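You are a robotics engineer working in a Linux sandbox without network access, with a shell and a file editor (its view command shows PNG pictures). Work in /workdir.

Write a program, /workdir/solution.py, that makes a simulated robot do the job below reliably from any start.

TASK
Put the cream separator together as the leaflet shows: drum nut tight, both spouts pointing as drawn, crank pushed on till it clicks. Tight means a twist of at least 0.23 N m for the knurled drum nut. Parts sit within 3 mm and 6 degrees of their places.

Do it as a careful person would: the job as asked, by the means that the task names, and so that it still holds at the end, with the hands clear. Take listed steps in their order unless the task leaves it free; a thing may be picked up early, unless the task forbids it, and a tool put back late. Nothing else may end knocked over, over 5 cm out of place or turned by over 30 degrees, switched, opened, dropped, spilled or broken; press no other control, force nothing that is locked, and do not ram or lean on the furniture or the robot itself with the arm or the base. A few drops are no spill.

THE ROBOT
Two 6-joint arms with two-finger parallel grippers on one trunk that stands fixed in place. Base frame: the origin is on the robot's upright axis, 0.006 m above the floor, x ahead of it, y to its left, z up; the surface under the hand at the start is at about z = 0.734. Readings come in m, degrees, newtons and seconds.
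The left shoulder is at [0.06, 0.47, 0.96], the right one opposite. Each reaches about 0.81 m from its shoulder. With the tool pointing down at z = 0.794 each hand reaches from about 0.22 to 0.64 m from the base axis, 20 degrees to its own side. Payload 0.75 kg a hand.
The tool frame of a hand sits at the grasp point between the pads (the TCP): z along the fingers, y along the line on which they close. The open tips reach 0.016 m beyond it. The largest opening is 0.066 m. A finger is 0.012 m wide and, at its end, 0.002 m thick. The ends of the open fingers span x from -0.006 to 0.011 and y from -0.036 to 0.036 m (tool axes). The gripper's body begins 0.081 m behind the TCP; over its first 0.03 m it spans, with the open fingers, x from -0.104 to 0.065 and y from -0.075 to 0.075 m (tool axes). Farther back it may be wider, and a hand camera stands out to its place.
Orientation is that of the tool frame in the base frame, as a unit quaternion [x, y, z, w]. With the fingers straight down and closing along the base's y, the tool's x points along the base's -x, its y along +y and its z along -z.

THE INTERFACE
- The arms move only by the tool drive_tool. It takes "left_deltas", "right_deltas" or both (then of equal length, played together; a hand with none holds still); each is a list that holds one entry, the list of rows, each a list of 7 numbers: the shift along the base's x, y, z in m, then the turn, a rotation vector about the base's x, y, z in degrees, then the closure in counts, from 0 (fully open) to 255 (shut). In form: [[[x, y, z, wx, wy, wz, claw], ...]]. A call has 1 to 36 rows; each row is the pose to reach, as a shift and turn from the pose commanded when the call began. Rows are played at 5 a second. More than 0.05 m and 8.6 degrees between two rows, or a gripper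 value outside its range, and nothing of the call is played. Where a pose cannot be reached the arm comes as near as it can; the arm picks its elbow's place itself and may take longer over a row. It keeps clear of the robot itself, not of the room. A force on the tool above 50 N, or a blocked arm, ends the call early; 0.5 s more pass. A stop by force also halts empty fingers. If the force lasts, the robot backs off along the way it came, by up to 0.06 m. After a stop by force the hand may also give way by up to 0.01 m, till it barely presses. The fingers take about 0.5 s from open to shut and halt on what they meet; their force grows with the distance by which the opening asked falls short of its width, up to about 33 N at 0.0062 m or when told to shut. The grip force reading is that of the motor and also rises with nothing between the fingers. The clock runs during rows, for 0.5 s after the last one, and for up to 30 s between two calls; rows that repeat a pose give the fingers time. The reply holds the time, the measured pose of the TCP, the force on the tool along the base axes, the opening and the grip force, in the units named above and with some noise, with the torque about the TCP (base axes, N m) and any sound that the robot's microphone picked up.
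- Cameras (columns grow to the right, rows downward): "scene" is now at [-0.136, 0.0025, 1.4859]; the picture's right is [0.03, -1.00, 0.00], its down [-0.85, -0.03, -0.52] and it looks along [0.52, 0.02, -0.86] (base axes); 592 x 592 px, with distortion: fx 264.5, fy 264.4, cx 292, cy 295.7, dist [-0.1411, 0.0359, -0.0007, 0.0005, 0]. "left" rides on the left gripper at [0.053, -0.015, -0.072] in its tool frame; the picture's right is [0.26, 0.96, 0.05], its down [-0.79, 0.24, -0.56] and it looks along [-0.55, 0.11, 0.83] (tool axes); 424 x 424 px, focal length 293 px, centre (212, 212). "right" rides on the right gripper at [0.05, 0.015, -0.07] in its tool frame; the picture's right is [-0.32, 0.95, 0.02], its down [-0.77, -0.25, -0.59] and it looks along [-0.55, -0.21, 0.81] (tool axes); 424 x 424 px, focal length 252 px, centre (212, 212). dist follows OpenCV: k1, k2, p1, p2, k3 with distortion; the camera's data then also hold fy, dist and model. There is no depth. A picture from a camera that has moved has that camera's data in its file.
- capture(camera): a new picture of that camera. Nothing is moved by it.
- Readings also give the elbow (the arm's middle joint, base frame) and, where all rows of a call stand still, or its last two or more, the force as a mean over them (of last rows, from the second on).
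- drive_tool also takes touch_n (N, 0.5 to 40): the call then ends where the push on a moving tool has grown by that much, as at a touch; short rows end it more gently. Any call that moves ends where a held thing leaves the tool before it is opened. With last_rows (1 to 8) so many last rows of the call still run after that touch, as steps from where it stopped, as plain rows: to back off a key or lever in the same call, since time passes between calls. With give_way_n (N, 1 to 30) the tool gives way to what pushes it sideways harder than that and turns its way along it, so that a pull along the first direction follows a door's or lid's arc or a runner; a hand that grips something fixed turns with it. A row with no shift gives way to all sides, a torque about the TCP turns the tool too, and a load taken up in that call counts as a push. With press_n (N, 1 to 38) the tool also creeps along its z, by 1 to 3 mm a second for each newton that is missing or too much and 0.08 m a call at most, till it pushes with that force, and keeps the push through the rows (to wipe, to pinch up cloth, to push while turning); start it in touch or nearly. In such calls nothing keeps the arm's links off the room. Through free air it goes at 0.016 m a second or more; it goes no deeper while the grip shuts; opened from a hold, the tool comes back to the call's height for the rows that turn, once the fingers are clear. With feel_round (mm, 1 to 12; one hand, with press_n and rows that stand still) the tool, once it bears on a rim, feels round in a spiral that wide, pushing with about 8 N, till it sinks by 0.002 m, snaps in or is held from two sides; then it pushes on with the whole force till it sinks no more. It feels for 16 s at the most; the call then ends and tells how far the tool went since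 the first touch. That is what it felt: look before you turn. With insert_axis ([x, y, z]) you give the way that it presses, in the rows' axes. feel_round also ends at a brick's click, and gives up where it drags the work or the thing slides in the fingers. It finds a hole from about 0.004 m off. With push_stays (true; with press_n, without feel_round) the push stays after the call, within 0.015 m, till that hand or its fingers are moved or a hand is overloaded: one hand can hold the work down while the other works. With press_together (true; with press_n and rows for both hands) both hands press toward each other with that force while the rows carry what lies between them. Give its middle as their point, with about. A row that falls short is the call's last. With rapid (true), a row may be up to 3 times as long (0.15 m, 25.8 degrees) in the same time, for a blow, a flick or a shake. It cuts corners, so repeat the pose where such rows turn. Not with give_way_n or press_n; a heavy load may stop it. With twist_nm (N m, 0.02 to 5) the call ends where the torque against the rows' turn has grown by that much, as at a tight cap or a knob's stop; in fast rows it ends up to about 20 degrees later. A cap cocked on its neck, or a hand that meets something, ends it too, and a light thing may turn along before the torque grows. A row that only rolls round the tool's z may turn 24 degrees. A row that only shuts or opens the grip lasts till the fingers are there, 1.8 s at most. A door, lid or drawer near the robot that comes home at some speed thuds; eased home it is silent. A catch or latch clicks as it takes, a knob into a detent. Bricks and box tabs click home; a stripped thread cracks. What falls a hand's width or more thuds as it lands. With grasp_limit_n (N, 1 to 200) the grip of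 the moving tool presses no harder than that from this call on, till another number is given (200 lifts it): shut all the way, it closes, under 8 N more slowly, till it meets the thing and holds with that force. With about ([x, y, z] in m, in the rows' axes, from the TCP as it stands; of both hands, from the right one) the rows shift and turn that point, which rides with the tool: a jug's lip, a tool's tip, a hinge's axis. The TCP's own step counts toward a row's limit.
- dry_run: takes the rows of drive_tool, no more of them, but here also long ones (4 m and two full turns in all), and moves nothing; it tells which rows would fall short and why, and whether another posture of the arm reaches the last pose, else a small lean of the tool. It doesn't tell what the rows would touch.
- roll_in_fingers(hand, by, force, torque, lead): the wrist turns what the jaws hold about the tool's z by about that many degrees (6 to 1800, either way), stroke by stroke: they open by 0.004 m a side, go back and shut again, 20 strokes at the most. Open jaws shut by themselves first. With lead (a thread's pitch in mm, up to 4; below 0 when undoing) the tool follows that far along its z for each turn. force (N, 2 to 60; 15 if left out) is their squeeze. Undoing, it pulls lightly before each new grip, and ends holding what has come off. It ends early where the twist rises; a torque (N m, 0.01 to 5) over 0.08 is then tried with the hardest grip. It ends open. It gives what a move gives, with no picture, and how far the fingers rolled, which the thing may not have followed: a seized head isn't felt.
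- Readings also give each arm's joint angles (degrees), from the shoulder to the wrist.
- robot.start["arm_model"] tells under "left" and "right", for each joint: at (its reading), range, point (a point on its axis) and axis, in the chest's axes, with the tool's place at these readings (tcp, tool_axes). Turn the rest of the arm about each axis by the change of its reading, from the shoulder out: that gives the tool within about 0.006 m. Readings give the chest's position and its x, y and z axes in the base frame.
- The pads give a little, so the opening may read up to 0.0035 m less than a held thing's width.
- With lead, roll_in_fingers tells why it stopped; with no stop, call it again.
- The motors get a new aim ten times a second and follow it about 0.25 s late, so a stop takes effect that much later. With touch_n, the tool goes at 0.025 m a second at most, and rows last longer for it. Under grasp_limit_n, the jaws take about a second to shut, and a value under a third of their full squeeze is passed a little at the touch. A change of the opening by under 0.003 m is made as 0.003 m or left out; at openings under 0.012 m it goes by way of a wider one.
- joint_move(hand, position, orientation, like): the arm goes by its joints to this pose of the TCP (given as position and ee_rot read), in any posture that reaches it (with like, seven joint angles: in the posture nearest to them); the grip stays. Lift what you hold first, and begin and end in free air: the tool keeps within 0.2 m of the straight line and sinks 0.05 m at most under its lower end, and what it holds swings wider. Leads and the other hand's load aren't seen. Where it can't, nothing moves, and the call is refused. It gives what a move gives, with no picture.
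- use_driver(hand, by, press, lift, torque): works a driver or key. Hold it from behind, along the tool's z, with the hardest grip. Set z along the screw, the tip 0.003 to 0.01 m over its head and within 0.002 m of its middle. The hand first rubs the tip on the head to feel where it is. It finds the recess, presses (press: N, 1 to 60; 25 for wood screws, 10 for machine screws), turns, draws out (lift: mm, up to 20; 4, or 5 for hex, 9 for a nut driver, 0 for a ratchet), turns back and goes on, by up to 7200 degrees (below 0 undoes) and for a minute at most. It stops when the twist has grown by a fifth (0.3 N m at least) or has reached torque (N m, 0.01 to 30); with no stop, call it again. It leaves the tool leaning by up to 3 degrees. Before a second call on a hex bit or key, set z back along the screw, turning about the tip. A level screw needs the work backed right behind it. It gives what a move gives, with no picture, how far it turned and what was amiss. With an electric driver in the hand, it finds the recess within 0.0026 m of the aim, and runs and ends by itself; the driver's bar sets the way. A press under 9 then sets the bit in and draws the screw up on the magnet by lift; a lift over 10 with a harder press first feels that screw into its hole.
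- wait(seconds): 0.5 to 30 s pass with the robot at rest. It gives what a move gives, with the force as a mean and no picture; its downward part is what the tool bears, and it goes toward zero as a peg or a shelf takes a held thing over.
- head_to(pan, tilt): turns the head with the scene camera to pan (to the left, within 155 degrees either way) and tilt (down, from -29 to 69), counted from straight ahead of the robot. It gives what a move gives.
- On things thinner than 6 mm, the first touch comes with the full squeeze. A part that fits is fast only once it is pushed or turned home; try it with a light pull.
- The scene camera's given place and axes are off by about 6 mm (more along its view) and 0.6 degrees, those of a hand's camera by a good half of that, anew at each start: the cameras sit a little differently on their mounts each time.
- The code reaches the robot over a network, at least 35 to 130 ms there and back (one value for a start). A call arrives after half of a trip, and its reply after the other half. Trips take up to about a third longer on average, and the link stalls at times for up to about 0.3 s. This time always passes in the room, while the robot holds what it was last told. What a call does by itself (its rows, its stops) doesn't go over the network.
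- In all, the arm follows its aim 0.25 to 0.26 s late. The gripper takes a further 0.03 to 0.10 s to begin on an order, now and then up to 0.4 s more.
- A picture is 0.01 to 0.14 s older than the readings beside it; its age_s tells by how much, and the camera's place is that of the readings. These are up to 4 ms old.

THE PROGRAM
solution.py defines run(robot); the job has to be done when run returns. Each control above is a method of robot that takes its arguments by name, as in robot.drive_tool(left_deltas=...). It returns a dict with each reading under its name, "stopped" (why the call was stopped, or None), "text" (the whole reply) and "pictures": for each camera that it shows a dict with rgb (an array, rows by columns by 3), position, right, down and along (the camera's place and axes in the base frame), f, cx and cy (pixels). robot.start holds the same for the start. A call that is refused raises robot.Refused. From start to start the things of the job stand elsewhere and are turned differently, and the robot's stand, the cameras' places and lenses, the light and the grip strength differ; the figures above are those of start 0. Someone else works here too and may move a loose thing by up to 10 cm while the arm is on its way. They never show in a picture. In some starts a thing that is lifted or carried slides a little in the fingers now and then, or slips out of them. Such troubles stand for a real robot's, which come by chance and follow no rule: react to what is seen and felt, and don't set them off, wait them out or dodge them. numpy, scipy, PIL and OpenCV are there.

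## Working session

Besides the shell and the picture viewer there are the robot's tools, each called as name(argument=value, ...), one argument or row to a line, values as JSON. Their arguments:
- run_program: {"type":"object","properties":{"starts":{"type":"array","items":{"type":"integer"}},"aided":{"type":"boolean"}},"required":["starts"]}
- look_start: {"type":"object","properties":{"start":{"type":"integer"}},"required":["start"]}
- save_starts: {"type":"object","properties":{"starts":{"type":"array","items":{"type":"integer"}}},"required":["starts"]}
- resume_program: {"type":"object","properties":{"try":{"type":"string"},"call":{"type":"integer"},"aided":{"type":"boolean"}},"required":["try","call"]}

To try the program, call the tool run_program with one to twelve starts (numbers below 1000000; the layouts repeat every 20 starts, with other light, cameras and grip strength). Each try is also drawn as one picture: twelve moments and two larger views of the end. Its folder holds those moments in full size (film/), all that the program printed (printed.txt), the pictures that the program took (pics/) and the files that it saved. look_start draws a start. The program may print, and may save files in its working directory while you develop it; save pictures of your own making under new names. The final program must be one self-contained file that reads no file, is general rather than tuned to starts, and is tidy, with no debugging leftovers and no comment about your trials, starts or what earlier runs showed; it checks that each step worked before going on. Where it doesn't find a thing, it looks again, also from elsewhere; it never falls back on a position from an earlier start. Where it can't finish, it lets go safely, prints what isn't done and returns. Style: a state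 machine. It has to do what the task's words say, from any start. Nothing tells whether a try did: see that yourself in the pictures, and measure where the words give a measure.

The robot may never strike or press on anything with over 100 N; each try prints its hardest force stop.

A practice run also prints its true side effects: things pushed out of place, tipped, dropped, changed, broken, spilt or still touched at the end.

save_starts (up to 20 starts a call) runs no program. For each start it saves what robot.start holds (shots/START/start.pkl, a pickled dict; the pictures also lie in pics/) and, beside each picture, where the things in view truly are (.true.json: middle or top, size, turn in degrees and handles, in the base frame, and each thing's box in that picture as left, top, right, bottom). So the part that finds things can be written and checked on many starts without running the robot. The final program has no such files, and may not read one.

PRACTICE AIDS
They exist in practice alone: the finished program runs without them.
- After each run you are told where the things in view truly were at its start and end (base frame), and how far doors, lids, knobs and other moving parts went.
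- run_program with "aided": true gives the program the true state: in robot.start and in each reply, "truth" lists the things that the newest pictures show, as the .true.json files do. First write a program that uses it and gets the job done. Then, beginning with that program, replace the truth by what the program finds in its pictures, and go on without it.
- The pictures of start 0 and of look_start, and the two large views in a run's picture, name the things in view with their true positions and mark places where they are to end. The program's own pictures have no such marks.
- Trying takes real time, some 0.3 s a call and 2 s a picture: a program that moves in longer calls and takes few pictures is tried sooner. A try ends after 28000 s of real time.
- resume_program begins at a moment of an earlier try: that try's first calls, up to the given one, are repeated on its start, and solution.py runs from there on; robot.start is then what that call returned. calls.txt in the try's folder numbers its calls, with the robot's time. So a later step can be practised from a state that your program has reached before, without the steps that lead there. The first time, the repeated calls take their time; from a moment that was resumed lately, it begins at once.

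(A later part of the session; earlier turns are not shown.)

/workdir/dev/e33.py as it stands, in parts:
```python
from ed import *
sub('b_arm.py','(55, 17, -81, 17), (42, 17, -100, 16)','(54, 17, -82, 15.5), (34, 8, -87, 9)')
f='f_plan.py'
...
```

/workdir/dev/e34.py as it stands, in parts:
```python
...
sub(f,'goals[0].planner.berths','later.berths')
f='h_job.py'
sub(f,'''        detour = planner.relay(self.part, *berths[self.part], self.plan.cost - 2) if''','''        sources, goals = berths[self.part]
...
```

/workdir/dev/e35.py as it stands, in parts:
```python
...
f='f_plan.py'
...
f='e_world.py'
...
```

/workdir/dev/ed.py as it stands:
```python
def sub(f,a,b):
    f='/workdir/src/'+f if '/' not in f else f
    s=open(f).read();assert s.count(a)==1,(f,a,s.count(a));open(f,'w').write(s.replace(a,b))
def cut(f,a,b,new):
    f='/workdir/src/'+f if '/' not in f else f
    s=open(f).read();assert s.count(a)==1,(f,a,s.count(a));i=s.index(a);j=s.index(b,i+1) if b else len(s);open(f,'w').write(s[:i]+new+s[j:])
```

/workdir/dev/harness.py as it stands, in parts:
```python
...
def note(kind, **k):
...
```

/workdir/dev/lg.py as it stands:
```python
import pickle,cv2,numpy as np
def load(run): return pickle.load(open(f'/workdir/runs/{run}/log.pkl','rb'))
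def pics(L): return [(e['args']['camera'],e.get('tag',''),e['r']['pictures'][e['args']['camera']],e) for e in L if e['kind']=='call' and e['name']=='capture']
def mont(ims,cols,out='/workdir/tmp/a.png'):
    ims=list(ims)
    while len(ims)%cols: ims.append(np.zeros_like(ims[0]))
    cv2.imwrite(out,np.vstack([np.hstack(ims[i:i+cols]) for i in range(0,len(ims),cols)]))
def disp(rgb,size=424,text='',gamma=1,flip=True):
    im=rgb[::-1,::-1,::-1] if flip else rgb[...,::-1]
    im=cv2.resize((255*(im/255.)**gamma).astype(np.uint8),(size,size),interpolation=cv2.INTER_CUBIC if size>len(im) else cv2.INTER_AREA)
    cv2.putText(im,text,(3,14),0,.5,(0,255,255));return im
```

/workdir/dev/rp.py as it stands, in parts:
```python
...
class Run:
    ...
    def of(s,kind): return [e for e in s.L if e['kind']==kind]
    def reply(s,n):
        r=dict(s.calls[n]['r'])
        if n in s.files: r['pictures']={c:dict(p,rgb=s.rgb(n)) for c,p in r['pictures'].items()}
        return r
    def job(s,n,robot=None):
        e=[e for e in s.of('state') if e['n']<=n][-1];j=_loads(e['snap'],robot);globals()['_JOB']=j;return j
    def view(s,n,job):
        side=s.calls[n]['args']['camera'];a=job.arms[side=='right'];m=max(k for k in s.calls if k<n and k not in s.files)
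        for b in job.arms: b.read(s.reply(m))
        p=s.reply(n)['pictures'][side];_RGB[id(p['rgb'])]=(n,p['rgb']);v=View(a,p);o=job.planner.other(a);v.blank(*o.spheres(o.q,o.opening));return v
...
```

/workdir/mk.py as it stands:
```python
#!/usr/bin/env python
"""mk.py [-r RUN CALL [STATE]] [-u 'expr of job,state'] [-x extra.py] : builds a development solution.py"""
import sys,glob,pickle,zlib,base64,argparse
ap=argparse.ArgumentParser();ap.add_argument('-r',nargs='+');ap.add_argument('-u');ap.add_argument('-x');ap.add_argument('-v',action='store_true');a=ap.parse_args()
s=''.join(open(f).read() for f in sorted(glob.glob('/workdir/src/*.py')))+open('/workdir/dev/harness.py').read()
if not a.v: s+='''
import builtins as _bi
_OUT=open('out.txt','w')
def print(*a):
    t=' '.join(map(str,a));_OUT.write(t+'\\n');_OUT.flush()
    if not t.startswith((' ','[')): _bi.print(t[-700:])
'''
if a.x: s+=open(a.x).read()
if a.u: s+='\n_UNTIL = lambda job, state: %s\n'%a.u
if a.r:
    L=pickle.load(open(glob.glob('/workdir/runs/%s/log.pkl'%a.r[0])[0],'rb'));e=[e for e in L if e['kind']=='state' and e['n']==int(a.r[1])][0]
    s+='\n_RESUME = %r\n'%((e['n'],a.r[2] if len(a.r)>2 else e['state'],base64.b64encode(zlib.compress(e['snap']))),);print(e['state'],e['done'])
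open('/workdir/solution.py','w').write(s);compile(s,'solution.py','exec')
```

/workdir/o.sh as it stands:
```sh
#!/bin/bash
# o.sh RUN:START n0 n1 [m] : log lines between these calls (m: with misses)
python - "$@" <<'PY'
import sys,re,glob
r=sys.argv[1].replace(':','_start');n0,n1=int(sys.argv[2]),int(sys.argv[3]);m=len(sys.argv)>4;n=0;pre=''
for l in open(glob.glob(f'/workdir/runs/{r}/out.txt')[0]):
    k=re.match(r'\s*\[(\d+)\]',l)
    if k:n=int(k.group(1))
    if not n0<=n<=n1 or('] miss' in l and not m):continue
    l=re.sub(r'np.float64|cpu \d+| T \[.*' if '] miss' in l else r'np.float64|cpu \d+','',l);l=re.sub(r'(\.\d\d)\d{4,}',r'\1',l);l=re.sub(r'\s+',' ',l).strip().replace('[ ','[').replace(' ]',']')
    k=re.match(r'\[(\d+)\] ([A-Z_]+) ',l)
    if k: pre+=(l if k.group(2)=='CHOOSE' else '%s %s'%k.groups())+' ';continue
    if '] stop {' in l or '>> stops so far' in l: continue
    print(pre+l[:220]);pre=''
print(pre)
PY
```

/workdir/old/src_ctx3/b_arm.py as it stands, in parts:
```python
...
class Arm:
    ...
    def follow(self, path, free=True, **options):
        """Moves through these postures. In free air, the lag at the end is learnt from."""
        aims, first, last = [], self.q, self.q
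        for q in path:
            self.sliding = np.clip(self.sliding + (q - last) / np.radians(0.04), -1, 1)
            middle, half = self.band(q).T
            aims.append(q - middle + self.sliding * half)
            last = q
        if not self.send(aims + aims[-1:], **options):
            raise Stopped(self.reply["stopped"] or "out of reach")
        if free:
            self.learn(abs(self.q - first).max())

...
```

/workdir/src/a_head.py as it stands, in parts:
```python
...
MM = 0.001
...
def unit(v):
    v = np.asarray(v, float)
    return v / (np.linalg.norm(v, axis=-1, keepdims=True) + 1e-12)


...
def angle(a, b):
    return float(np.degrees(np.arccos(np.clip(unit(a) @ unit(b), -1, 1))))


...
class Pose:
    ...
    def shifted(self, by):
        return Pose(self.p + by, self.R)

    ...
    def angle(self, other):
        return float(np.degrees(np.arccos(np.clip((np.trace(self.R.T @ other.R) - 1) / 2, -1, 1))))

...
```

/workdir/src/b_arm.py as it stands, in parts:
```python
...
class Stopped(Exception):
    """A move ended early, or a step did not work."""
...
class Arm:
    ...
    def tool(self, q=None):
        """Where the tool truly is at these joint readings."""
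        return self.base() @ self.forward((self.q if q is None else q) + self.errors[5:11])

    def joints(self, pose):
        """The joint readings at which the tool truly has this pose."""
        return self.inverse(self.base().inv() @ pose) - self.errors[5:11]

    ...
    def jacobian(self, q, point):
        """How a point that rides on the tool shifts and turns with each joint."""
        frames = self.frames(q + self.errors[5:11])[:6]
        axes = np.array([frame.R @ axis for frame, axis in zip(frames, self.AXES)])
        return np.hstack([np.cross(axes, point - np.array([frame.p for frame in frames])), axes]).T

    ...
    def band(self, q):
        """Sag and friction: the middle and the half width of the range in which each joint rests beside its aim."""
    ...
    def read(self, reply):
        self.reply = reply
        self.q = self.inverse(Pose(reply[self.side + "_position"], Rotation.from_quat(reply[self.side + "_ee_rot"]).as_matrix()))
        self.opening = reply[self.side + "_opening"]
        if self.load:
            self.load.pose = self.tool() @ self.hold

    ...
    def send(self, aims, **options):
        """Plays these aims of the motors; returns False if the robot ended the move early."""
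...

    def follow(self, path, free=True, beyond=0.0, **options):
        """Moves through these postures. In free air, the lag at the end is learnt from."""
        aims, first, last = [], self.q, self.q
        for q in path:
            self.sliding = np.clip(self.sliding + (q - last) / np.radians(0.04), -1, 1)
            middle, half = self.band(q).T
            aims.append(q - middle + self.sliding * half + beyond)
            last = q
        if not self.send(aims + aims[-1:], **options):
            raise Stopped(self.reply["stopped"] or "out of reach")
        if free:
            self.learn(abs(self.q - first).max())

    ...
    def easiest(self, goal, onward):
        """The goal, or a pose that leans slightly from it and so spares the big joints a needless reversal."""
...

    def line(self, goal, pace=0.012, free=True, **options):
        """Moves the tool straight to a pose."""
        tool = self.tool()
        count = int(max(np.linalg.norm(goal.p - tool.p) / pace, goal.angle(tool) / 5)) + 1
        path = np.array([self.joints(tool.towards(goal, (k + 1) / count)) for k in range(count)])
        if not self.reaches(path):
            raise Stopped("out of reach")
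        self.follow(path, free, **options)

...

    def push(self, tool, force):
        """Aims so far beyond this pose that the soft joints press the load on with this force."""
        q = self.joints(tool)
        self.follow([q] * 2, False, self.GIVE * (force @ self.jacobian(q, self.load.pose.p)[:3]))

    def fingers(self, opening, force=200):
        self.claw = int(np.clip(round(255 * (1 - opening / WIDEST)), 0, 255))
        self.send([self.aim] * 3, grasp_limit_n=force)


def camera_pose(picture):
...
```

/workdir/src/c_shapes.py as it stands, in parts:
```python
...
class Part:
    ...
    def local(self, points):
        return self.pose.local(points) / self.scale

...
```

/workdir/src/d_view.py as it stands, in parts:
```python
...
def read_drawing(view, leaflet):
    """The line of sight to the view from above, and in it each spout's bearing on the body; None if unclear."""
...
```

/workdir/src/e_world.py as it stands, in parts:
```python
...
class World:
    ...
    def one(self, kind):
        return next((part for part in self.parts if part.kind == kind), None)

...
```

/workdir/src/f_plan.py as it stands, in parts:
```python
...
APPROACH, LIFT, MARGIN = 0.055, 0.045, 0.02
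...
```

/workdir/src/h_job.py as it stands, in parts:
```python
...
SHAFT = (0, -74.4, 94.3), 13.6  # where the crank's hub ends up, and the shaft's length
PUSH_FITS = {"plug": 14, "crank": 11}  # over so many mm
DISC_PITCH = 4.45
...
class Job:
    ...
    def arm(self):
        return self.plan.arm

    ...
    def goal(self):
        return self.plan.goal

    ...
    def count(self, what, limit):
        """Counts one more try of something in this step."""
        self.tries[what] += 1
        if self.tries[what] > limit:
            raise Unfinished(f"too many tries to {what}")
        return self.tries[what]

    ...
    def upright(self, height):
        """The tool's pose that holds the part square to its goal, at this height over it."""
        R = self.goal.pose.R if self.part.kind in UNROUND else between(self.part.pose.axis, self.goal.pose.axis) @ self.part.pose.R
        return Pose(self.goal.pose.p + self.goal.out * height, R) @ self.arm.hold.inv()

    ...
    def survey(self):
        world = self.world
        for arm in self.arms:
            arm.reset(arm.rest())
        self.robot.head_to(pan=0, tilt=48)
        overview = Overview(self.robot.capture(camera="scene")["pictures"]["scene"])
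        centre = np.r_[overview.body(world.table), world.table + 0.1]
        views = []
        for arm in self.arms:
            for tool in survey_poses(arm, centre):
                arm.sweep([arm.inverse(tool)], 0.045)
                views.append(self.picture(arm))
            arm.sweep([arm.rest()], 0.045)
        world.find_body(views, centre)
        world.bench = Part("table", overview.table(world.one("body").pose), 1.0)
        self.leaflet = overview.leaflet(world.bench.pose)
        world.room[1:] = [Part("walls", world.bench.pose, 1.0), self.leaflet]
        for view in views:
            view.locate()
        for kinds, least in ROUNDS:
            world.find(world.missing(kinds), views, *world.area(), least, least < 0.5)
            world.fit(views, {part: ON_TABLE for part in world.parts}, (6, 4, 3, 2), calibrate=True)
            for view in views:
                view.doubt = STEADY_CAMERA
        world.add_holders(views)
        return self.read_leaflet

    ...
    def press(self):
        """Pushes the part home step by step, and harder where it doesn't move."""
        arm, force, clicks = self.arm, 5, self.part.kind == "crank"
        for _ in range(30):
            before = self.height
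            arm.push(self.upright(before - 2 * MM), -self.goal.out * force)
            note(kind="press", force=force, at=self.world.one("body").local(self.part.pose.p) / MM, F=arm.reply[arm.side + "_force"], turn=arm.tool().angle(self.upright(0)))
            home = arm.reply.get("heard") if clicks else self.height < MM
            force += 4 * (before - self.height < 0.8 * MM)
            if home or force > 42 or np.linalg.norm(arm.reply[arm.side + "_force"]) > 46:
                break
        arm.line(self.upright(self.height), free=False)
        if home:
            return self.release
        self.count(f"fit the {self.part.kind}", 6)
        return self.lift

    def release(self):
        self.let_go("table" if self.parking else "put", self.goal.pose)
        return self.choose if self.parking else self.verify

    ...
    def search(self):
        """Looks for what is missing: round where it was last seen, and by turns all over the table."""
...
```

View /workdir/tmp/a.png

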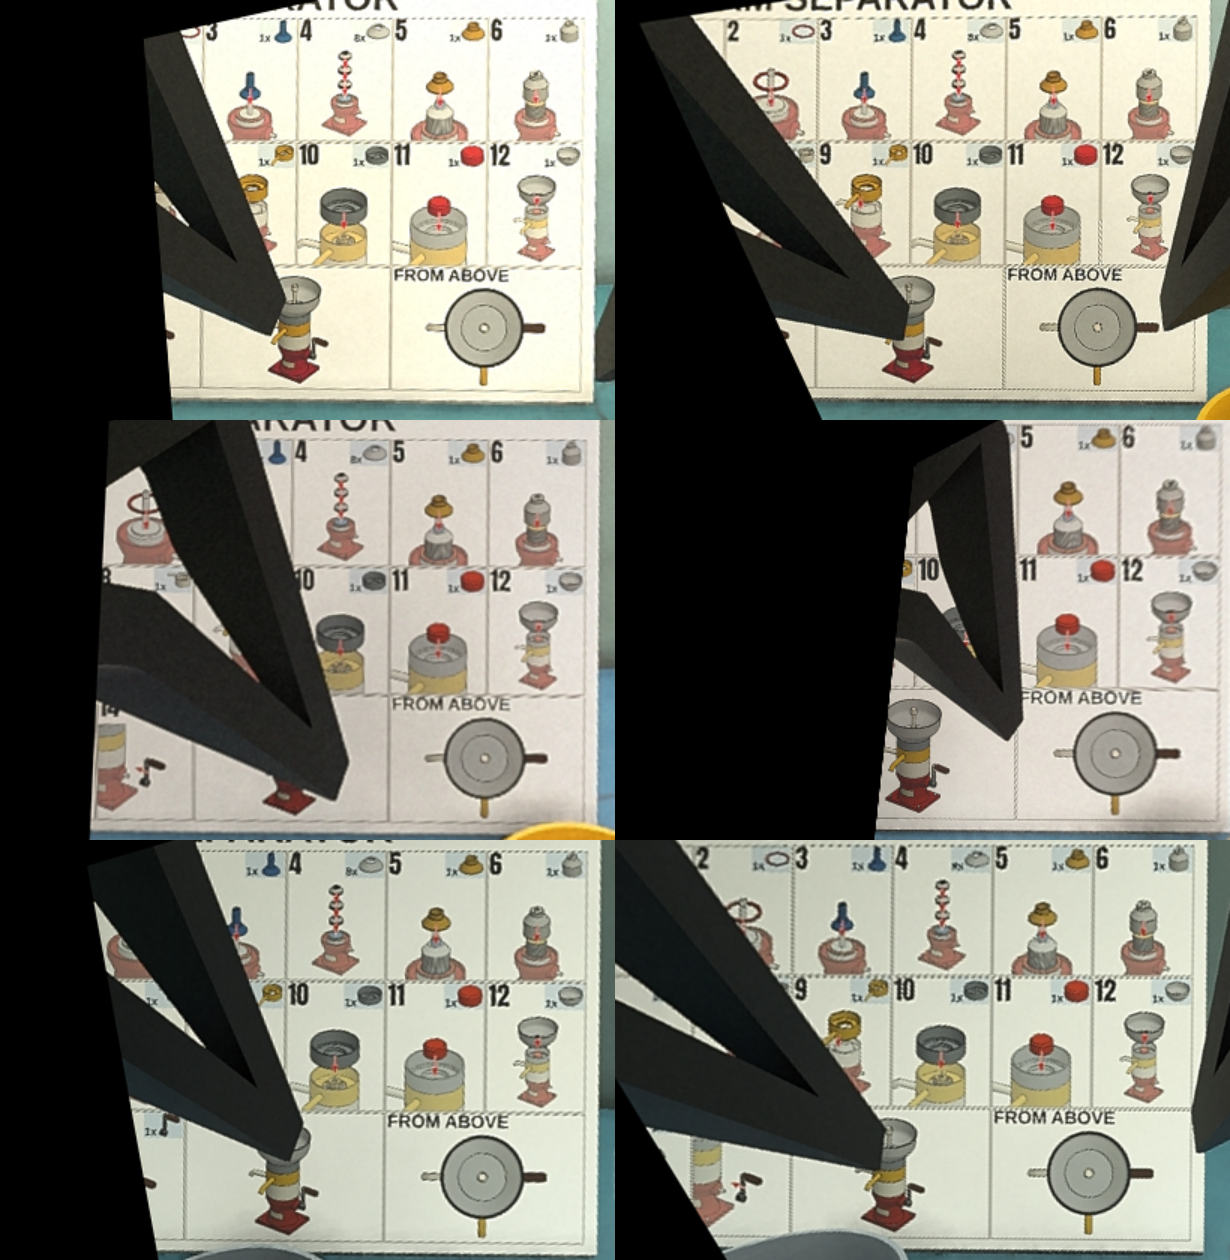

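```bash
cd /workdir/dev; cat ed.py; cat > t36.py <<'E'
from rp import *
import io,contextlib
for d in sorted(glob.glob('/workdir/runs/02[789]_start*')):
    name=d.split('/')[-1].replace('_start',':');R=Run(name);out=[]
    S=R.of('state');i=next((i for i,e in enumerate(S) if e['state']=='read_leaflet'),None)
    if i is None or i+1>=len(S): continue
    j=R.job(S[i]['n'])
    for n in [n for n in sorted(R.files) if S[i]['n']<n<=S[i+1]['n']]:
        with contextlib.redirect_stdout(io.StringIO()): r=read_drawing(R.view(n,j),j.leaflet)
        out.append(None if r is None else tuple(np.round(r[1]).astype(int).tolist()))
    print(name,out,end='; ')
E
python t36.py; cd ..; for s in 211 213 216 219 207 210 215 212 204; do python - $s <<'E'
import re,sys
L=open('/workdir/runs/029_start%s/out.txt'%sys.argv[1]).read().split('\n');on=False;out=[]
for l in L:
        if re.match(r'\[\d+\] LOWER 19',l): on=True;out.append('|L')
        elif re.match(r'\[\d+\] (RELEASE|LIFT|RECOVER)',l): on=False
        elif on and '] press' in l:
            l=l.replace('np.int64(','');F=re.search(r"force': (\d+)",l).group(1);v=[float(x) for x in re.search(r'array\(\[(.*?)\]',l).group(1).split(',')]
            out.append('%s:%.0f(%.0f)'%(F,v[1],(v[0]**2+(v[2]-94.3)**2)**.5))
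        if 'track crank' in l and 'VERIFY' in prev: out.append('V'+l.split('moved')[1].split('on body')[0].replace('  ',' '))
        prev=l
print(sys.argv[1],' '.join(out))
E
done
```

```text
def sub(f,a,b):
    f='/workdir/src/'+f if '/' not in f else f
    s=open(f).read();assert s.count(a)==1,(f,a,s.count(a));open(f,'w').write(s.replace(a,b))
def cut(f,a,b,new):
    f='/workdir/src/'+f if '/' not in f else f
    s=open(f).read();assert s.count(a)==1,(f,a,s.count(a));i=s.index(a);j=s.index(b,i+1) if b else len(s);open(f,'w').write(s[:i]+new+s[j:])
211 |L 5:-80(2) 5:-74(2) 5:-74(1) 9:-73(1) V [-0.7 -0.6 0.2] [1. 1. 0.8] 
213 |L 5:-84(1) 5:-78(2) 5:-73(2) 5:-72(1) V [ 0.1 0.3 -0. ] [ 1.6 -1.7 0.7] 
216 |L 5:-81(2) 5:-74(2) 5:-74(1) 9:-73(1) V [-1.2 0.2 0. ] [ 0.6 -0.4 0.2] 
219 |L 5:-80(2) 5:-74(2) 5:-74(0) 9:-73(0) V [-1. -0.  0.1] [ 0.4 -1.5 0.5] 
207 |L 5:-87(0) 5:-80(2) 5:-75(1) 5:-74(1) 9:-73(1) V [-0.9 -0.2 -0.4] [ 0.9 -1.  0.1] 
210 |L 5:-79(3) 5:-74(2) 5:-74(1) 9:-73(1) V [-1.1 -0.1 -0. ] [ 0.6 -0.1 0.2] 
215 |L 5:-79(2) 5:-75(2) V [-1.4 -0.2 0.8] [-0.1 -0.7 0.2] 
212 |L 5:-78(2) 5:-75(1) 5:-75(0) 9:-74(1) 13:-73(1) V [-0.9 -0.1 -0.1] [ 0.8 -0.2 0.2] 
204 |L 5:-82(2) 5:-76(2) 5:-75(0) 5:-75(0) 9:-74(0) V [0. 0. 0.1] [0.5 0.3 0.2] Traceback (most recent call last):
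  File "/workdir/dev/t36.py", line 9, in <module>
    with contextlib.redirect_stdout(io.StringIO()): r=read_drawing(R.view(n,j),j.leaflet)
                                                                               ^^^^^^^^^
AttributeError: 'Job' object has no attribute 'leaflet'
```

```bash
cd /workdir; grep -H ">>" runs/029_start*/out.txt | sed 's/runs.029_start//; s/.out.txt: *//' | cut -c1-170; cd dev; sed -i "s/02\[789\]/02[89]/" t36.py; python t36.py
```

```text
204[1027] >> heard: snap
207[830] >> heard: snap
210[884] >> heard: snap
211[896] >> heard: snap
212[878] >> heard: snap
213[916] >> heard: snap
215[959] >> heard: snap
216[971] >> heard: snap
219[972] >> heard: snap
028:100 [(90, 179), (89, 179)]; 028:107 [(90, -180), (90, 180)]; 028:110 [(90, -180), (89, 179), (88, 179)]; 028:111 [(90, 179), (89, 179)]; Traceback (most recent call last):
  File "/workdir/dev/t36.py", line 4, in <module>
    name=d.split('/')[-1].replace('_start',':');R=Run(name);out=[]
                                                  ~~~^^^^^^
  File "/workdir/dev/rp.py", line 8, in __init__
    s.dir=sorted(glob.glob('/workdir/runs/'+name.replace(':','_start')))[-1];s.L=pickle.load(open(s.dir+'/log.pkl','rb'))
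                                                                                             ~~~~^^^^^^^^^^^^^^^^^^^^^^^
FileNotFoundError: [Errno 2] No such file or directory: '/workdir/runs/028_start112/log.pkl'
```

```bash
cd /workdir/dev; sed -i "s#02\[89\]_start\*')#02[89]_start*/log.pkl')#; s#d.split('/')\[-1\]#d.split('/')[-2]#" t36.py; python t36.py; cat > e36.py <<'E'
from ed import *
cut('b_arm.py','    def push(self','    def fingers','''    def push(self, tool, force):
        """Aims so far beyond this pose that the soft joints press the load on with this force."""
        onward = unit(force)
        self.sliding = np.clip((self.joints(tool.shifted(onward * 0.01)) - self.joints(tool)) / np.radians(1), -1, 1)
        q = self.joints(self.easiest(tool, onward))
        middle, half = self.band(q).T
        if not self.send([q - middle + self.sliding * half + self.GIVE * (force @ self.jacobian(q, self.load.pose.p)[:3])] * 3):
            raise Stopped(self.reply["stopped"] or "out of reach")

''')
sub('b_arm.py','free=True, beyond=0.0, **options','free=True, **options')
sub('b_arm.py','self.sliding * half + beyond)','self.sliding * half)')
cut('h_job.py','        arm, force, clicks = self.arm, 5','        arm.line(self.upright(self.height), free=False)','''        arm, force, aside, clicks = self.arm, 4, np.zeros(3), self.part.kind == "crank"
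        for _ in range(40):
            before = self.height
            arm.push(self.upright(before - 2 * MM).shifted(aside), -self.goal.out * force)
            note(kind="press", force=round(force), at=self.world.one("body").local(self.part.pose.p) / MM, off=(arm.tool().p - self.upright(self.height).p) / MM, turn=round(arm.tool().angle(self.upright(0)), 1))
            home = arm.reply.get("heard") if clicks else self.height < MM
            aside += 0.5 * (self.upright(self.height).p - arm.tool().p)
            force = max(2, force + np.clip(3 - 1.5 * (before - self.height) / MM, -5, 3))
            if home or force > 42 or np.linalg.norm(arm.reply[arm.side + "_force"]) > 46:
                break
''')
sub('h_job.py','"plug": 14,','"plug": 19,')
E
python e36.py; cd ..; for s in 214 215 216 204 219 207 210; do grep -H "LOWER 18" runs/029_start$s/out.txt | head -1; done; ./mk.py -r 029_start214 901 -u 'job.done==19 or job.tries["place the plug"]>1'
```

```text
028:100 [(90, 179), (89, 179)]; 028:107 [(90, -180), (90, 180)]; 028:110 [(90, -180), (89, 179), (88, 179)]; 028:111 [(90, 179), (89, 179)]; 028:113 [(89, 180), (89, 179)]; 028:115 [(88, 179), (90, -180), (90, 180)]; 028:116 [(90, 179), None, (89, 179)]; 028:117 [(91, 180), (89, 179), (90, 179)]; 028:118 [(90, 180), (90, 180), (89, 179)]; 028:119 [None, (89, -180), (89, 179)]; 029:204 [(91, 180), (90, 180)]; 029:207 [(89, 179), (89, 179)]; 029:210 [(90, -180), (89, 178)]; 029:211 [(89, 180), None, (89, 179)]; 029:212 [(90, 180), (90, -180)]; 029:213 [(90, 180), (89, 180)]; 029:214 [(90, 180), (90, 179)]; 029:215 [(89, 180), (90, 180)]; 029:216 [(90, -179), (91, 180)]; 029:219 [(90, 179), (90, 180)]; runs/029_start214/out.txt:[901] LOWER 18 plug  cpu 171
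runs/029_start215/out.txt:[900] LOWER 18 plug  cpu 107
runs/029_start216/out.txt:[876] LOWER 18 plug  cpu 131
runs/029_start204/out.txt:[899] LOWER 18 plug  cpu 165
runs/029_start219/out.txt:[912] LOWER 18 plug  cpu 119
runs/029_start207/out.txt:[788] LOWER 18 plug  cpu 145
runs/029_start210/out.txt:[837] LOWER 18 plug  cpu 183
lower 18
```

resume_program(
  try="029_start214",
  call=901,
)

```text
start 214: the simulator could not run this start; take another
```

```bash
cd /workdir; ls runs | tail -5; ./mk.py -r 029_start215 900 -u 'job.done==19 or job.tries["place the plug"]>1'; head -3 runs/029_start215/calls.txt | cut -c1-200; sed -n 898,903p runs/029_start215/calls.txt | cut -c1-200
```

```text
029_start214
029_start215
029_start216
029_start219
030_start214
lower 18
1 1.9 s joint_move
2 3.7 s joint_move
3 4.9 s head_to
898 1613.0 s drive_tool
899 1613.0 s capture
900 1613.1 s capture
901 1614.3 s drive_tool
902 1615.3 s drive_tool
903 1616.3 s drive_tool
```

resume_program(
  try="029_start215",
  call=900,
)

```text
start 215: the program ran to its end; ended at 1907 s after 231 calls; force stops 0; side effects: none; picture: runs/031_start215/film.png
truly, at the start (base frame, m): rubber sealing ring middle [0.387, -0.33, 0.761], turned 110.0 degrees; disc carrier middle [0.277, -0.195, 0.779], turned -161.0 degrees; cone disc middle [0.357, 0.466, 0.779], turned 176.0 degrees; cone disc middle [0.361, 0.383, 0.779], turned 51.0 degrees; cone disc middle [0.364, 0.3, 0.779], turned 163.0 degrees; cone disc middle [0.367, 0.217, 0.779], turned -176.0 degrees; cone disc middle [0.44, 0.47, 0.779], turned 91.0 degrees; cone disc middle [0.444, 0.387, 0.779], turned -137.0 degrees; cone disc middle [0.447, 0.303, 0.779], turned 160.0 degrees; cone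 disc middle [0.45, 0.22, 0.779], turned -104.0 degrees; brass top disc middle [0.403, 0.11, 0.761], turned 97.0 degrees; drum cover middle [0.6, 0.013, 0.784], turned -100.0 degrees; white milk spout middle [0.675, -0.165, 0.781], turned -140.0 degrees; yellow cream spout middle [0.587, 0.204, 0.774], turned -143.0 degrees; float chamber middle [0.605, 0.518, 0.767], turned 77.0 degrees; red float middle [0.548, 0.422, 0.759], turned -122.0 degrees
truly, at the end (base frame, m): white milk spout middle [0.499, 0.098, 0.893], turned 173.0 degrees; yellow cream spout middle [0.455, 0.067, 0.947], turned -103.0 degrees; float chamber middle [0.496, 0.058, 0.988], turned -17.0 degrees; red float middle [0.496, 0.059, 0.984], turned 150.0 degrees; milk tank middle [0.367, -0.029, 0.791], turned -62.0 degrees; white tap plug middle [0.37, -0.027, 0.81], turned 119.0 degrees; crank handle middle [0.433, -0.172, 0.759], turned 150.0 degrees; drying board middle [0.404, 0.343, 0.77], turned -88.0 degrees; ring rest middle [0.384, -0.328, 0.753], turned -83.0 degrees
Giving up: too many tries to fit the plug.
lower: stopped in row 3 (left hand): the arm was blocked; the commanded pose is now the measured one
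lift: the plug doesn't come free
lift: the plug doesn't come free
lift: the plug doesn't come free
lift: the plug doesn't come free
lift: the plug doesn't come free
lift: the plug doesn't come free
lift: the plug doesn't come free
lift: the plug doesn't come free
lift: the plug doesn't come free
lift: the plug doesn't come free
Giving up: too many tries to get on after a stop.
Not done: 1 x plug, 1 x crank
wall 629 cpu 5 calls 1131
```

```bash
cd /workdir; ./o.sh 031:215 900 990 | sed "s/array//g; s/'//g" | cut -c1-150 | head -70; cd dev; python t35.py 031:215
```

```text
900 LOWER 907 PRESS [908] press {force: 4, at: ([0.2, 0.4, 297.2]), off: ([0.1, 0.5, -0.]), turn: 0.1}
[909] press {force: 4, at: ([0.3, 0.4, 297.3]), off: ([-0.3, 1. , -0.1]), turn: 0.5}
[910] press {force: 7, at: ([0.2, 0.7, 297.3]), off: ([-0.9, 1.7, -0.1]), turn: 0.9}
[911] press {force: 10, at: ([0.2, 0.5, 297.3]), off: ([-1.3, 2.3, -0.2]), turn: 1.4}
[912] press {force: 13, at: ([-2.9, 2.9, 297.6]), off: ([-2. , 2.9, 0.]), turn: 0.3}
[913] press {force: 16, at: ([-1.4, 1.6, 297.4]), off: ([-2.1, 2.9, -0.1]), turn: 0.9}
[914] press {force: 19, at: ([-1.6, 1.5, 297.]), off: ([-0.8, 1.5, 0.]), turn: 0.3}
[915] press {force: 21, at: ([-1.6, 1.6, 297.]), off: ([-0.9, 1.2, 0.]), turn: 0.4}
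[916] press {force: 24, at: ([-1.5, 1.7, 297.]), off: ([-0.8, 1.2, 0.]), turn: 0.4}
[917] press {force: 27, at: ([-1.7, 1.6, 297.]), off: ([-0.8, 1.1, 0.1]), turn: 0.5}
[918] press {force: 30, at: ([-1.6, 1.6, 297.]), off: ([-0.7, 1.1, 0.1]), turn: 0.5}
[919] press {force: 33, at: ([-1.7, 1.8, 297.]), off: ([-0.8, 1.1, 0.1]), turn: 0.6}
[920] press {force: 36, at: ([-1.4, 1.8, 296.9]), off: ([-0.3, 0.9, 0.1]), turn: 0.8}
[921] press {force: 39, at: ([-1.4, 1.9, 296.8]), off: ([0. , 0.7, 0.1]), turn: 1.0}
[922] press {force: 42, at: ([-1.4, 1.9, 296.7]), off: ([0. , 0.7, 0.1]), turn: 1.0}
923 LIFT 924 CARRY 925 ALIGN track plug [927, 926] merit 57 56 56 56 56 moved [-0.6 0.9 0.1] [0.4 0.2 -0.1] on body [-0.7 0.6 336.]
927 LOWER 935 PRESS [936] press {force: 4, at: ([0.3, -0.3, 298.2]), off: ([-0.2, 0.1, -0.]), turn: 0.4}
[937] press {force: 5, at: ([0.3, -0.4, 298.2]), off: ([-0.6, 0.5, -0.1]), turn: 0.7}
[938] press {force: 8, at: ([0.4, -0.4, 298.]), off: ([-1.1, 1.1, -0.2]), turn: 1.2}
[939] press {force: 11, at: ([0.5, -0.5, 298.]), off: ([-1.3, 1.3, -0.2]), turn: 1.5}
[940] press {force: 14, at: ([0.2, -0.5, 298.]), off: ([-2. , 1.7, -0.3]), turn: 1.8}
[941] press {force: 17, at: ([-2.5, 2. , 298.]), off: ([-2.2, 1.9, 0.]), turn: 0.1}
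[942] press {force: 20, at: ([-1.1, 1.1, 298.]), off: ([-2.8, 2.9, -0.2]), turn: 1.5}
[943] press {force: 23, at: ([-1.6, 1. , 297.9]), off: ([-1. , 0.8, 0.]), turn: 0.3}
[944] press {force: 26, at: ([-1.5, 1.1, 297.8]), off: ([-0.6, 0.4, 0.1]), turn: 0.6}
[945] press {force: 28, at: ([-0.4, -0.1, 297.6]), off: ([-1.4, 1.2, -0.1]), turn: 0.9}
[946] press {force: 31, at: ([-0.8, 0.2, 297.5]), off: ([0.1, -0.1, 0.1]), turn: 0.6}
[947] press {force: 34, at: ([-0. , 0.3, 296.6]), off: ([-0.7, 1.3, -0.1]), turn: 0.8}
[948] press {force: 36, at: ([-0.9, 0.7, 296.7]), off: ([0.2, 0.2, 0.1]), turn: 0.7}
[949] press {force: 39, at: ([-0.9, 0.8, 296.7]), off: ([0.2, 0.3, 0.1]), turn: 0.7}
[950] press {force: 42, at: ([-0.9, 0.9, 296.7]), off: ([0.2, 0.4, 0.1]), turn: 0.7}
951 LIFT 952 CARRY 953 ALIGN track plug [955, 954] merit 56 56 56 56 56 56 moved [-0.1 1. -1.] [0.7 0.5 0.3] on body [-1.2 1.5 335.3]
955 LOWER 963 PRESS [964] press {force: 4, at: ([0. , 0. , 296.2]), off: ([-0.2, 0.4, -0.]), turn: 0.3}
[965] press {force: 2, at: ([1.3, -0.4, 296.1]), off: ([0.3, 0.1, -0.1]), turn: 0.6}
[966] press {force: 5, at: ([1.4, -0.6, 296.2]), off: ([0.2, 0.2, -0.1]), turn: 0.8}
[967] press {force: 8, at: ([0.8, -0.1, 296.2]), off: ([-0.3, 0.7, -0.1]), turn: 0.8}
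[968] press {force: 11, at: ([-0.4, 0.6, 296.4]), off: ([-1.4, 1.4, -0.1]), turn: 0.8}
[969] press {force: 14, at: ([-0.2, 0.9, 296.4]), off: ([-1.7, 2. , -0.2]), turn: 1.1}
[970] press {force: 17, at: ([-2.1, 2.5, 296.4]), off: ([-2. , 2.2, -0.]), turn: 0.2}
[971] press {force: 20, at: ([-0.7, 0.9, 296.2]), off: ([-2.3, 1.9, -0.2]), turn: 1.1}
[972] press {force: 23, at: ([-0.8, 1.3, 295.9]), off: ([-0.5, 0.5, 0.1]), turn: 0.5}
[973] press {force: 25, at: ([-0.8, 1. , 295.7]), off: ([-1.6, 1.4, -0.1]), turn: 0.6}
[974] press {force: 28, at: ([-1.2, 1.4, 295.8]), off: ([-0.8, 0.7, 0.]), turn: 0.4}
[975] press {force: 31, at: ([-1.2, 1.4, 295.8]), off: ([-0.8, 0.7, 0.]), turn: 0.4}
[976] press {force: 34, at: ([-1.2, 1.6, 295.8]), off: ([-0.7, 0.7, 0.1]), turn: 0.6}
[977] press {force: 37, at: ([-1.5, 1.7, 295.7]), off: ([-0.7, 0.9, 0.1]), turn: 0.6}
[978] press {force: 40, at: ([-2.4, 2.2, 295.8]), off: ([-1.3, 1.1, 0.1]), turn: 0.8}
979 LIFT 980 CARRY 981 ALIGN track plug [983, 982] merit 55 54 54 54 54 53 moved [1.5 -0. -1.2] [-0.4 -0.7 -2.] on body [-0.8 -0.2 330.7]
983 LOWER 990 PRESS 
031:215 lever [-60.0 -45.7 -15.9] dir [-0.2  2.2 -2.0] half [ 0.9  0.6  0.1]
908  16.7 dq [-0.1  0.4 -0.2] lag [-0.2 -0.7 -0.3] err [-0.1  0.3 -0.3] tau [-3.2 -5.7 -3.3] off [-0.3  0.4]
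909  16.8 dq [-0.3  0.7 -0.7] lag [-0.5 -0.6 -0.5] err [-0.5  1.0 -1.0] tau [-3.8 -6.8 -3.8] off [-0.9  0.5]
910  16.8 dq [-0.4  0.8 -0.8] lag [-0.8 -0.7 -0.7] err [-0.9  1.8 -1.8] tau [-4.8 -7.3 -3.9] off [-1.8  0.6]
911  16.7 dq [-0.4  1.0 -1.0] lag [-1.1 -0.9 -0.8] err [-1.3  2.7 -2.8] tau [-3.8 -5.3 -3.0] off [-2.6  0.8]
912  17.1 dq [ 0.7 -2.0  2.9] lag [-2.1 -0.2 -0.7] err [-0.7  0.9  0.0] tau [-0.9  1.8  1.4] off [-3.5  0.7]
913  16.9 dq [-0.6  1.5 -2.0] lag [-1.7 -1.6  0.1] err [-1.3  2.3 -2.0] tau [-8.0 -8.7 -3.8] off [-3.5  0.7]
914  16.6 dq [ 1.0 -2.0  2.1] lag [-2.9  0.1 -1.3] err [-0.2  0.2  0.2] tau [-4.7 -0.6  0.9] off [-1.6  0.5]
915  16.5 dq [ 0.1 -0.2  0.3] lag [-3.1 -0.1 -1.3] err [-0.1 -0.0  0.5] tau [-5.6 -1.9  0.2] off [-1.5  0.2]
916  16.5 dq [ 0.0 -0.0  0.0] lag [-3.5 -0.1 -1.5] err [-0.1 -0.0  0.5] tau [-9.4 -8.0 -2.9] off [-1.4  0.3]
917  16.5 dq [ 0.1 -0.2  0.2] lag [-3.8 -0.3 -1.6] err [-0.0 -0.2  0.7] tau [-8.7 -5.1 -1.1] off [-1.4  0.2]
918  16.5 dq [ 0.0 -0.0  0.0] lag [-4.2 -0.3 -1.9] err [-0.0 -0.2  0.7] tau [-8.4 -3.8 -0.5] off [-1.3  0.3]
919  16.5 dq [ 0.1 -0.2  0.2] lag [-4.5 -0.5 -1.9] err [ 0.1 -0.4  0.9] tau [-10.9  -6.1  -1.2] off [-1.3  0.3]
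920  16.4 dq [ 0.2 -0.4  0.3] lag [-4.7 -0.8 -1.8] err [ 0.3 -0.8  1.3] tau [-10.5  -4.5  -0.3] off [-0.8  0.5]
921  16.3 dq [ 0.2 -0.4  0.5] lag [-4.8 -1.4 -1.6] err [ 0.5 -1.2  1.7] tau [-11.1  -4.9  -0.5] off [-0.4  0.5]
922  16.2 dq [-0.0  0.0 -0.0] lag [-5.1 -1.5 -1.8] err [ 0.5 -1.2  1.7] tau [-16.2 -12.9  -4.5] off [-0.4  0.5]
923  16.8 dq [-0.3  0.8 -1.3] lag [ 1.1 -1.0  0.5] err [ 0.2 -0.3  0.3] tau [-0.2 -4.2 -2.9] off [ 0.3 -1.0]
```

```bash
cd /workdir/dev; sed -n '/^class Part/,$p' ../src/c_shapes.py | head -40; cat > e37.py <<'E'
from ed import *
cut('b_arm.py','        onward = unit(force)','        middle, half = self.band(q).T\n        if not self.send([q','''        q = self.joints(tool)
        self.sliding = np.clip((self.joints(tool.shifted(unit(force) * 0.01)) - q) / np.radians(1), -1, 1)
''')
cut('h_job.py','        arm, force, aside, clicks = self.arm, 4','    def release','''        arm, force, clicks = self.arm, 4, self.part.kind == "crank"
        for _ in range(50):
            before = self.height
            arm.push(self.upright(before - 0.5 * MM), -self.goal.out * force)
            note(kind="press", force=round(force), at=self.world.one("body").local(self.part.pose.p) / MM, off=(arm.tool().p - self.upright(self.height).p) / MM, turn=round(arm.tool().angle(self.upright(0)), 1))
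            home = arm.reply.get("heard") if clicks else self.height < 0.3 * MM
            force = max(2, force + np.clip(3 - 1.2 * (before - self.height) / MM, -5, 3))
            if home or force > 46 or np.linalg.norm(arm.reply[arm.side + "_force"]) > 46:
                break
        arm.line(self.upright(self.height), free=False)
        if home or not clicks:
            return self.release
        self.count(f"fit the {self.part.kind}", 6)
        return self.lift

''')
E
python e37.py; cd ..; ./mk.py -r 029_start215 900 -u 'state=="choose"'
```

```text
class Part:
    """A thing in the room. Its place is "table", "hand", "lost", or on the machine: "put" till it is checked,
    "thread" for the loose nut, "askew", and "machine" once it sits right."""

    def __init__(self, kind, pose, scale):
        self.kind, self.pose, self.scale = kind, pose, scale
        self.solids = SHAPES[kind]
        self.place = "table"

    def at(self, pose):
        return Part(self.kind, pose, self.scale)

    def point(self, mm):
        return self.pose(np.asarray(mm) * MM * self.scale)

    @property
    def middle(self):
        return self.pose(self.solids[0].centre * self.scale)

    def local(self, points):
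        return self.pose.local(points) / self.scale

    def outline(self, eye, step):
        points, tangents = zip(*(solid.outline(self.local(eye), step) for solid in self.solids))
        return self.pose(np.vstack(points) * self.scale), np.vstack(tangents) @ self.pose.R.T

    def surface(self, step=0.012):
        return self.pose(np.vstack([solid.surface(step) for solid in self.solids]) * self.scale)

    def hides(self, points, eye):
        p, e = self.local(points), self.local(eye)
        rays = unit(p - e)
        hidden = np.zeros(len(p), bool)
        for solid in self.solids:
            d = solid.centre - e
            near = ~hidden & (d @ d - (rays @ d) ** 2 < solid.radius ** 2)
            if near.any():
                hidden[near] = solid.hides(p[near], e)
        return hidden

lower 18
```

resume_program(
  try="029_start215",
  call=900,
)

```text
start 215: the program ran to its end; ended at 1662 s after 39 calls; force stops 0; side effects: none; picture: runs/032_start215/film.png
truly, at the start (base frame, m): rubber sealing ring middle [0.387, -0.33, 0.761], turned 110.0 degrees; disc carrier middle [0.277, -0.195, 0.779], turned -161.0 degrees; cone disc middle [0.357, 0.466, 0.779], turned 176.0 degrees; cone disc middle [0.361, 0.383, 0.779], turned 51.0 degrees; cone disc middle [0.364, 0.3, 0.779], turned 163.0 degrees; cone disc middle [0.367, 0.217, 0.779], turned -176.0 degrees; cone disc middle [0.44, 0.47, 0.779], turned 91.0 degrees; cone disc middle [0.444, 0.387, 0.779], turned -137.0 degrees; cone disc middle [0.447, 0.303, 0.779], turned 160.0 degrees; cone disc middle [0.45, 0.22, 0.779], turned -104.0 degrees; brass top disc middle [0.403, 0.11, 0.761], turned 97.0 degrees; drum cover middle [0.6, 0.013, 0.784], turned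 -100.0 degrees; white milk spout middle [0.675, -0.165, 0.781], turned -140.0 degrees; yellow cream spout middle [0.587, 0.204, 0.774], turned -143.0 degrees; float chamber middle [0.605, 0.518, 0.767], turned 77.0 degrees; red float middle [0.548, 0.422, 0.759], turned -122.0 degrees
truly, at the end (base frame, m): white milk spout middle [0.495, 0.098, 0.893], turned 178.0 degrees; yellow cream spout middle [0.453, 0.058, 0.947], turned -93.0 degrees; float chamber middle [0.494, 0.056, 0.988], turned -10.0 degrees; milk tank middle [0.494, 0.056, 1.046], turned -141.0 degrees; white tap plug middle [0.493, 0.057, 1.061], turned 39.0 degrees; crank handle middle [0.433, -0.172, 0.759], turned 150.0 degrees; plug holder middle [0.405, -0.031, 0.765], turned -106.0 degrees; drying board middle [0.404, 0.343, 0.77], turned -88.0 degrees
wall 127 cpu 2 calls 939
```

```bash
cd /workdir; ./o.sh 032:215 900 990 | sed "s/array//g; s/'//g" | cut -c1-150 | head -70; cd dev; python t35.py 032:215
```

```text
900 LOWER 907 PRESS [908] press {force: 4, at: ([-0.7, 2. , 297.7]), off: ([-0.3, 1.4, 0.]), turn: 0.4}
[909] press {force: 4, at: ([-0.4, 2. , 297.4]), off: ([-0.1, 1.3, 0.]), turn: 0.3}
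[910] press {force: 7, at: ([-0.3, 1.9, 297.5]), off: ([-0.1, 1.6, 0.]), turn: 0.1}
[911] press {force: 10, at: ([-0.2, 1.9, 297.5]), off: ([-0. , 1.8, 0.]), turn: 0.1}
[912] press {force: 13, at: ([-1.2, 2.7, 297.3]), off: ([-0.9, 2.6, 0.]), turn: 0.1}
[913] press {force: 16, at: ([-2.3, 3.6, 297.3]), off: ([-1.5, 3.2, 0.]), turn: 0.3}
[914] press {force: 18, at: ([-2.4, 3.7, 297.3]), off: ([-1.6, 3.3, 0.]), turn: 0.3}
[915] press {force: 21, at: ([-2.7, 3.9, 297.3]), off: ([-1.9, 3.5, 0.]), turn: 0.3}
[916] press {force: 24, at: ([-6.2, 6.6, 290.7]), off: ([-3.8, 5.2, 0.1]), turn: 1.2}
[917] press {force: 20, at: ([-5.9, 6.4, 290.4]), off: ([-4.3, 5.7, 0.1]), turn: 0.7}
[918] press {force: 23, at: ([-6.1, 6.1, 290.5]), off: ([-4.5, 5.4, 0.1]), turn: 0.7}
[919] press {force: 26, at: ([-6. , 6.3, 290.4]), off: ([-4.6, 5.6, 0.1]), turn: 0.6}
[920] press {force: 29, at: ([-6. , 6.3, 290.4]), off: ([-4.6, 5.6, 0.1]), turn: 0.6}
[921] press {force: 32, at: ([-6. , 6.4, 290.4]), off: ([-4.6, 5.7, 0.1]), turn: 0.6}
[922] press {force: 35, at: ([-7. , 7.1, 287.3]), off: ([-4.7, 6. , 0.1]), turn: 1.1}
[923] press {force: 34, at: ([-7. , 7.1, 287.2]), off: ([-4.7, 6. , 0.1]), turn: 1.1}
[924] press {force: 37, at: ([-6.9, 7.2, 286.3]), off: ([-4.5, 6.1, 0.1]), turn: 1.1}
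[925] press {force: 39, at: ([-7.1, 7.2, 285.9]), off: ([-4.7, 6.1, 0.1]), turn: 1.1}
[926] press {force: 42, at: ([-8.6, 9. , 281.5]), off: ([-5.5, 7. , 0.2]), turn: 1.6}
[927] press {force: 40, at: ([-8.9, 8.2, 278.2]), off: ([-5.9, 6.5, 0.1]), turn: 1.5}
928 RELEASE 933 VERIFY track plug [934, 935] merit 69 31 68 69 68 69 28 24 19 17 moved [1.4 -0.9 -0.8] [-2.3 -2.8 -0.] on body [1.5 -0.8 278.7]
track plug [934, 935, 937] merit 68 32 66 66 66 66 26 22 20 15 moved [1.5 -1. -0.8] [-2.3 -2.8 -0.] on body [1.6 -0.9 278.7]
track plug [934, 935, 937, 939] merit 68 49 67 67 67 67 27 22 23 18 moved [1.3 -1. -0.7] [-2.2 -2.8 -0.] on body [1.4 -1. 278.8]
[939] CHOOSE 18 plug wall 127 calls 939

032:215 lever [-59.9 -45.5 -15.7] dir [-0.2  2.2 -2.0] half [ 0.9  0.6  0.1]
908  17.1 dq [-0.0  0.2  0.3] lag [-0.2 -0.5 -0.1] err [-0.1 -0.1  0.5] tau [-1.0 -3.2 -2.2] off [-1.1  0.8]
909  16.9 dq [-0.0  0.1 -0.1] lag [-0.2 -1.0  0.3] err [-0.1 -0.1  0.4] tau [-3.9 -6.3 -3.4] off [-1.0  0.8]
910  17.0 dq [-0.2  0.4 -0.4] lag [-0.6 -0.9 -0.3] err [-0.2  0.3 -0.0] tau [-4.3 -6.3 -3.6] off [-1.2  1.1]
911  17.0 dq [-0.0  0.1 -0.1] lag [-0.9 -1.0 -0.6] err [-0.3  0.4 -0.1] tau [-4.4 -6.2 -3.6] off [-1.3  1.3]
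912  16.8 dq [-0.3  0.4 -0.2] lag [-1.4 -0.8 -1.0] err [-0.5  0.8 -0.2] tau [-6.1 -8.0 -4.2] off [-2.5  1.3]
913  16.7 dq [-0.0 -0.1  0.4] lag [-1.6 -1.2 -0.7] err [-0.6  0.7  0.2] tau [-7.8 -9.9 -5.0] off [-3.3  1.3]
914  16.7 dq [-0.0  0.0 -0.0] lag [-1.9 -1.4 -0.9] err [-0.6  0.7  0.2] tau [-8.0 -9.2 -4.8] off [-3.5  1.3]
915  16.7 dq [-0.1  0.1 -0.0] lag [-2.2 -1.5 -1.2] err [-0.7  0.9  0.1] tau [ -8.5 -10.2  -5.4] off [-3.8  1.2]
916  10.5 dq [-0.2  1.0  0.1] lag [-2.6 -0.7 -1.3] err [-0.7  0.5  1.5] tau [ -9.6 -10.8  -5.1] off [-6.4  1.2]
917  10.3 dq [-0.4  1.0 -1.0] lag [-2.6 -0.8 -0.7] err [-1.2  1.4  0.5] tau [-9.9 -9.8 -4.0] off [-7.0  1.1]
918  10.4 dq [ 0.0 -0.0  0.0] lag [-2.8 -1.1 -0.8] err [-1.2  1.4  0.5] tau [-8.3 -6.6 -2.6] off [-7.0  0.8]
919  10.3 dq [-0.1  0.2 -0.2] lag [-3.1 -1.1 -1.3] err [-1.3  1.5  0.3] tau [-11.5 -11.9  -5.1] off [-7.2  0.9]
920  10.3 dq [ 0.0  0.0  0.0] lag [-3.3 -1.3 -1.5] err [-1.3  1.5  0.3] tau [-12.5 -13.0  -5.8] off [-7.2  0.9]
921  10.3 dq [-0.0  0.0 -0.0] lag [-3.6 -1.5 -1.7] err [-1.3  1.6  0.3] tau [-12.1 -10.8  -4.7] off [-7.2  0.9]
922   7.4 dq [ 0.2  0.0  0.3] lag [-3.6 -1.7 -1.6] err [-1.0  1.0  1.2] tau [-12.0 -10.1  -4.2] off [-7.5  1.1]
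923   7.3 dq [-0.0  0.0 -0.0] lag [-3.6 -2.3 -0.9] err [-1.0  1.0  1.2] tau [-13.4 -12.5  -5.3] off [-7.5  1.1]
924   6.5 dq [-0.0  0.2 -0.2] lag [-3.8 -2.3 -1.3] err [-1.0  1.0  1.2] tau [-16.9 -17.0  -7.3] off [-7.5  1.2]
925   6.1 dq [-0.0  0.1 -0.1] lag [-4.0 -2.5 -1.3] err [-1.1  1.0  1.1] tau [-15.7 -14.2  -6.1] off [-7.6  1.1]
926   1.9 dq [-0.0  0.6  0.0] lag [-4.2 -2.3 -1.4] err [-1.1  0.7  2.0] tau [-15.0 -12.5  -5.1] off [-8.8  1.2]
927  -1.2 dq [-0.1  0.8 -0.8] lag [-4.1 -2.2 -1.3] err [-1.1  0.9  1.7] tau [-17.8 -17.5  -7.2] off [-8.8  0.6]
928  -0.5 dq [ 0.9 -0.9 -1.2] lag [-1.1  0.5  0.7] err [-0.2  0.1  0.4] tau [ 1.5  5.4  3.7] off [-1.8  0.0]
```

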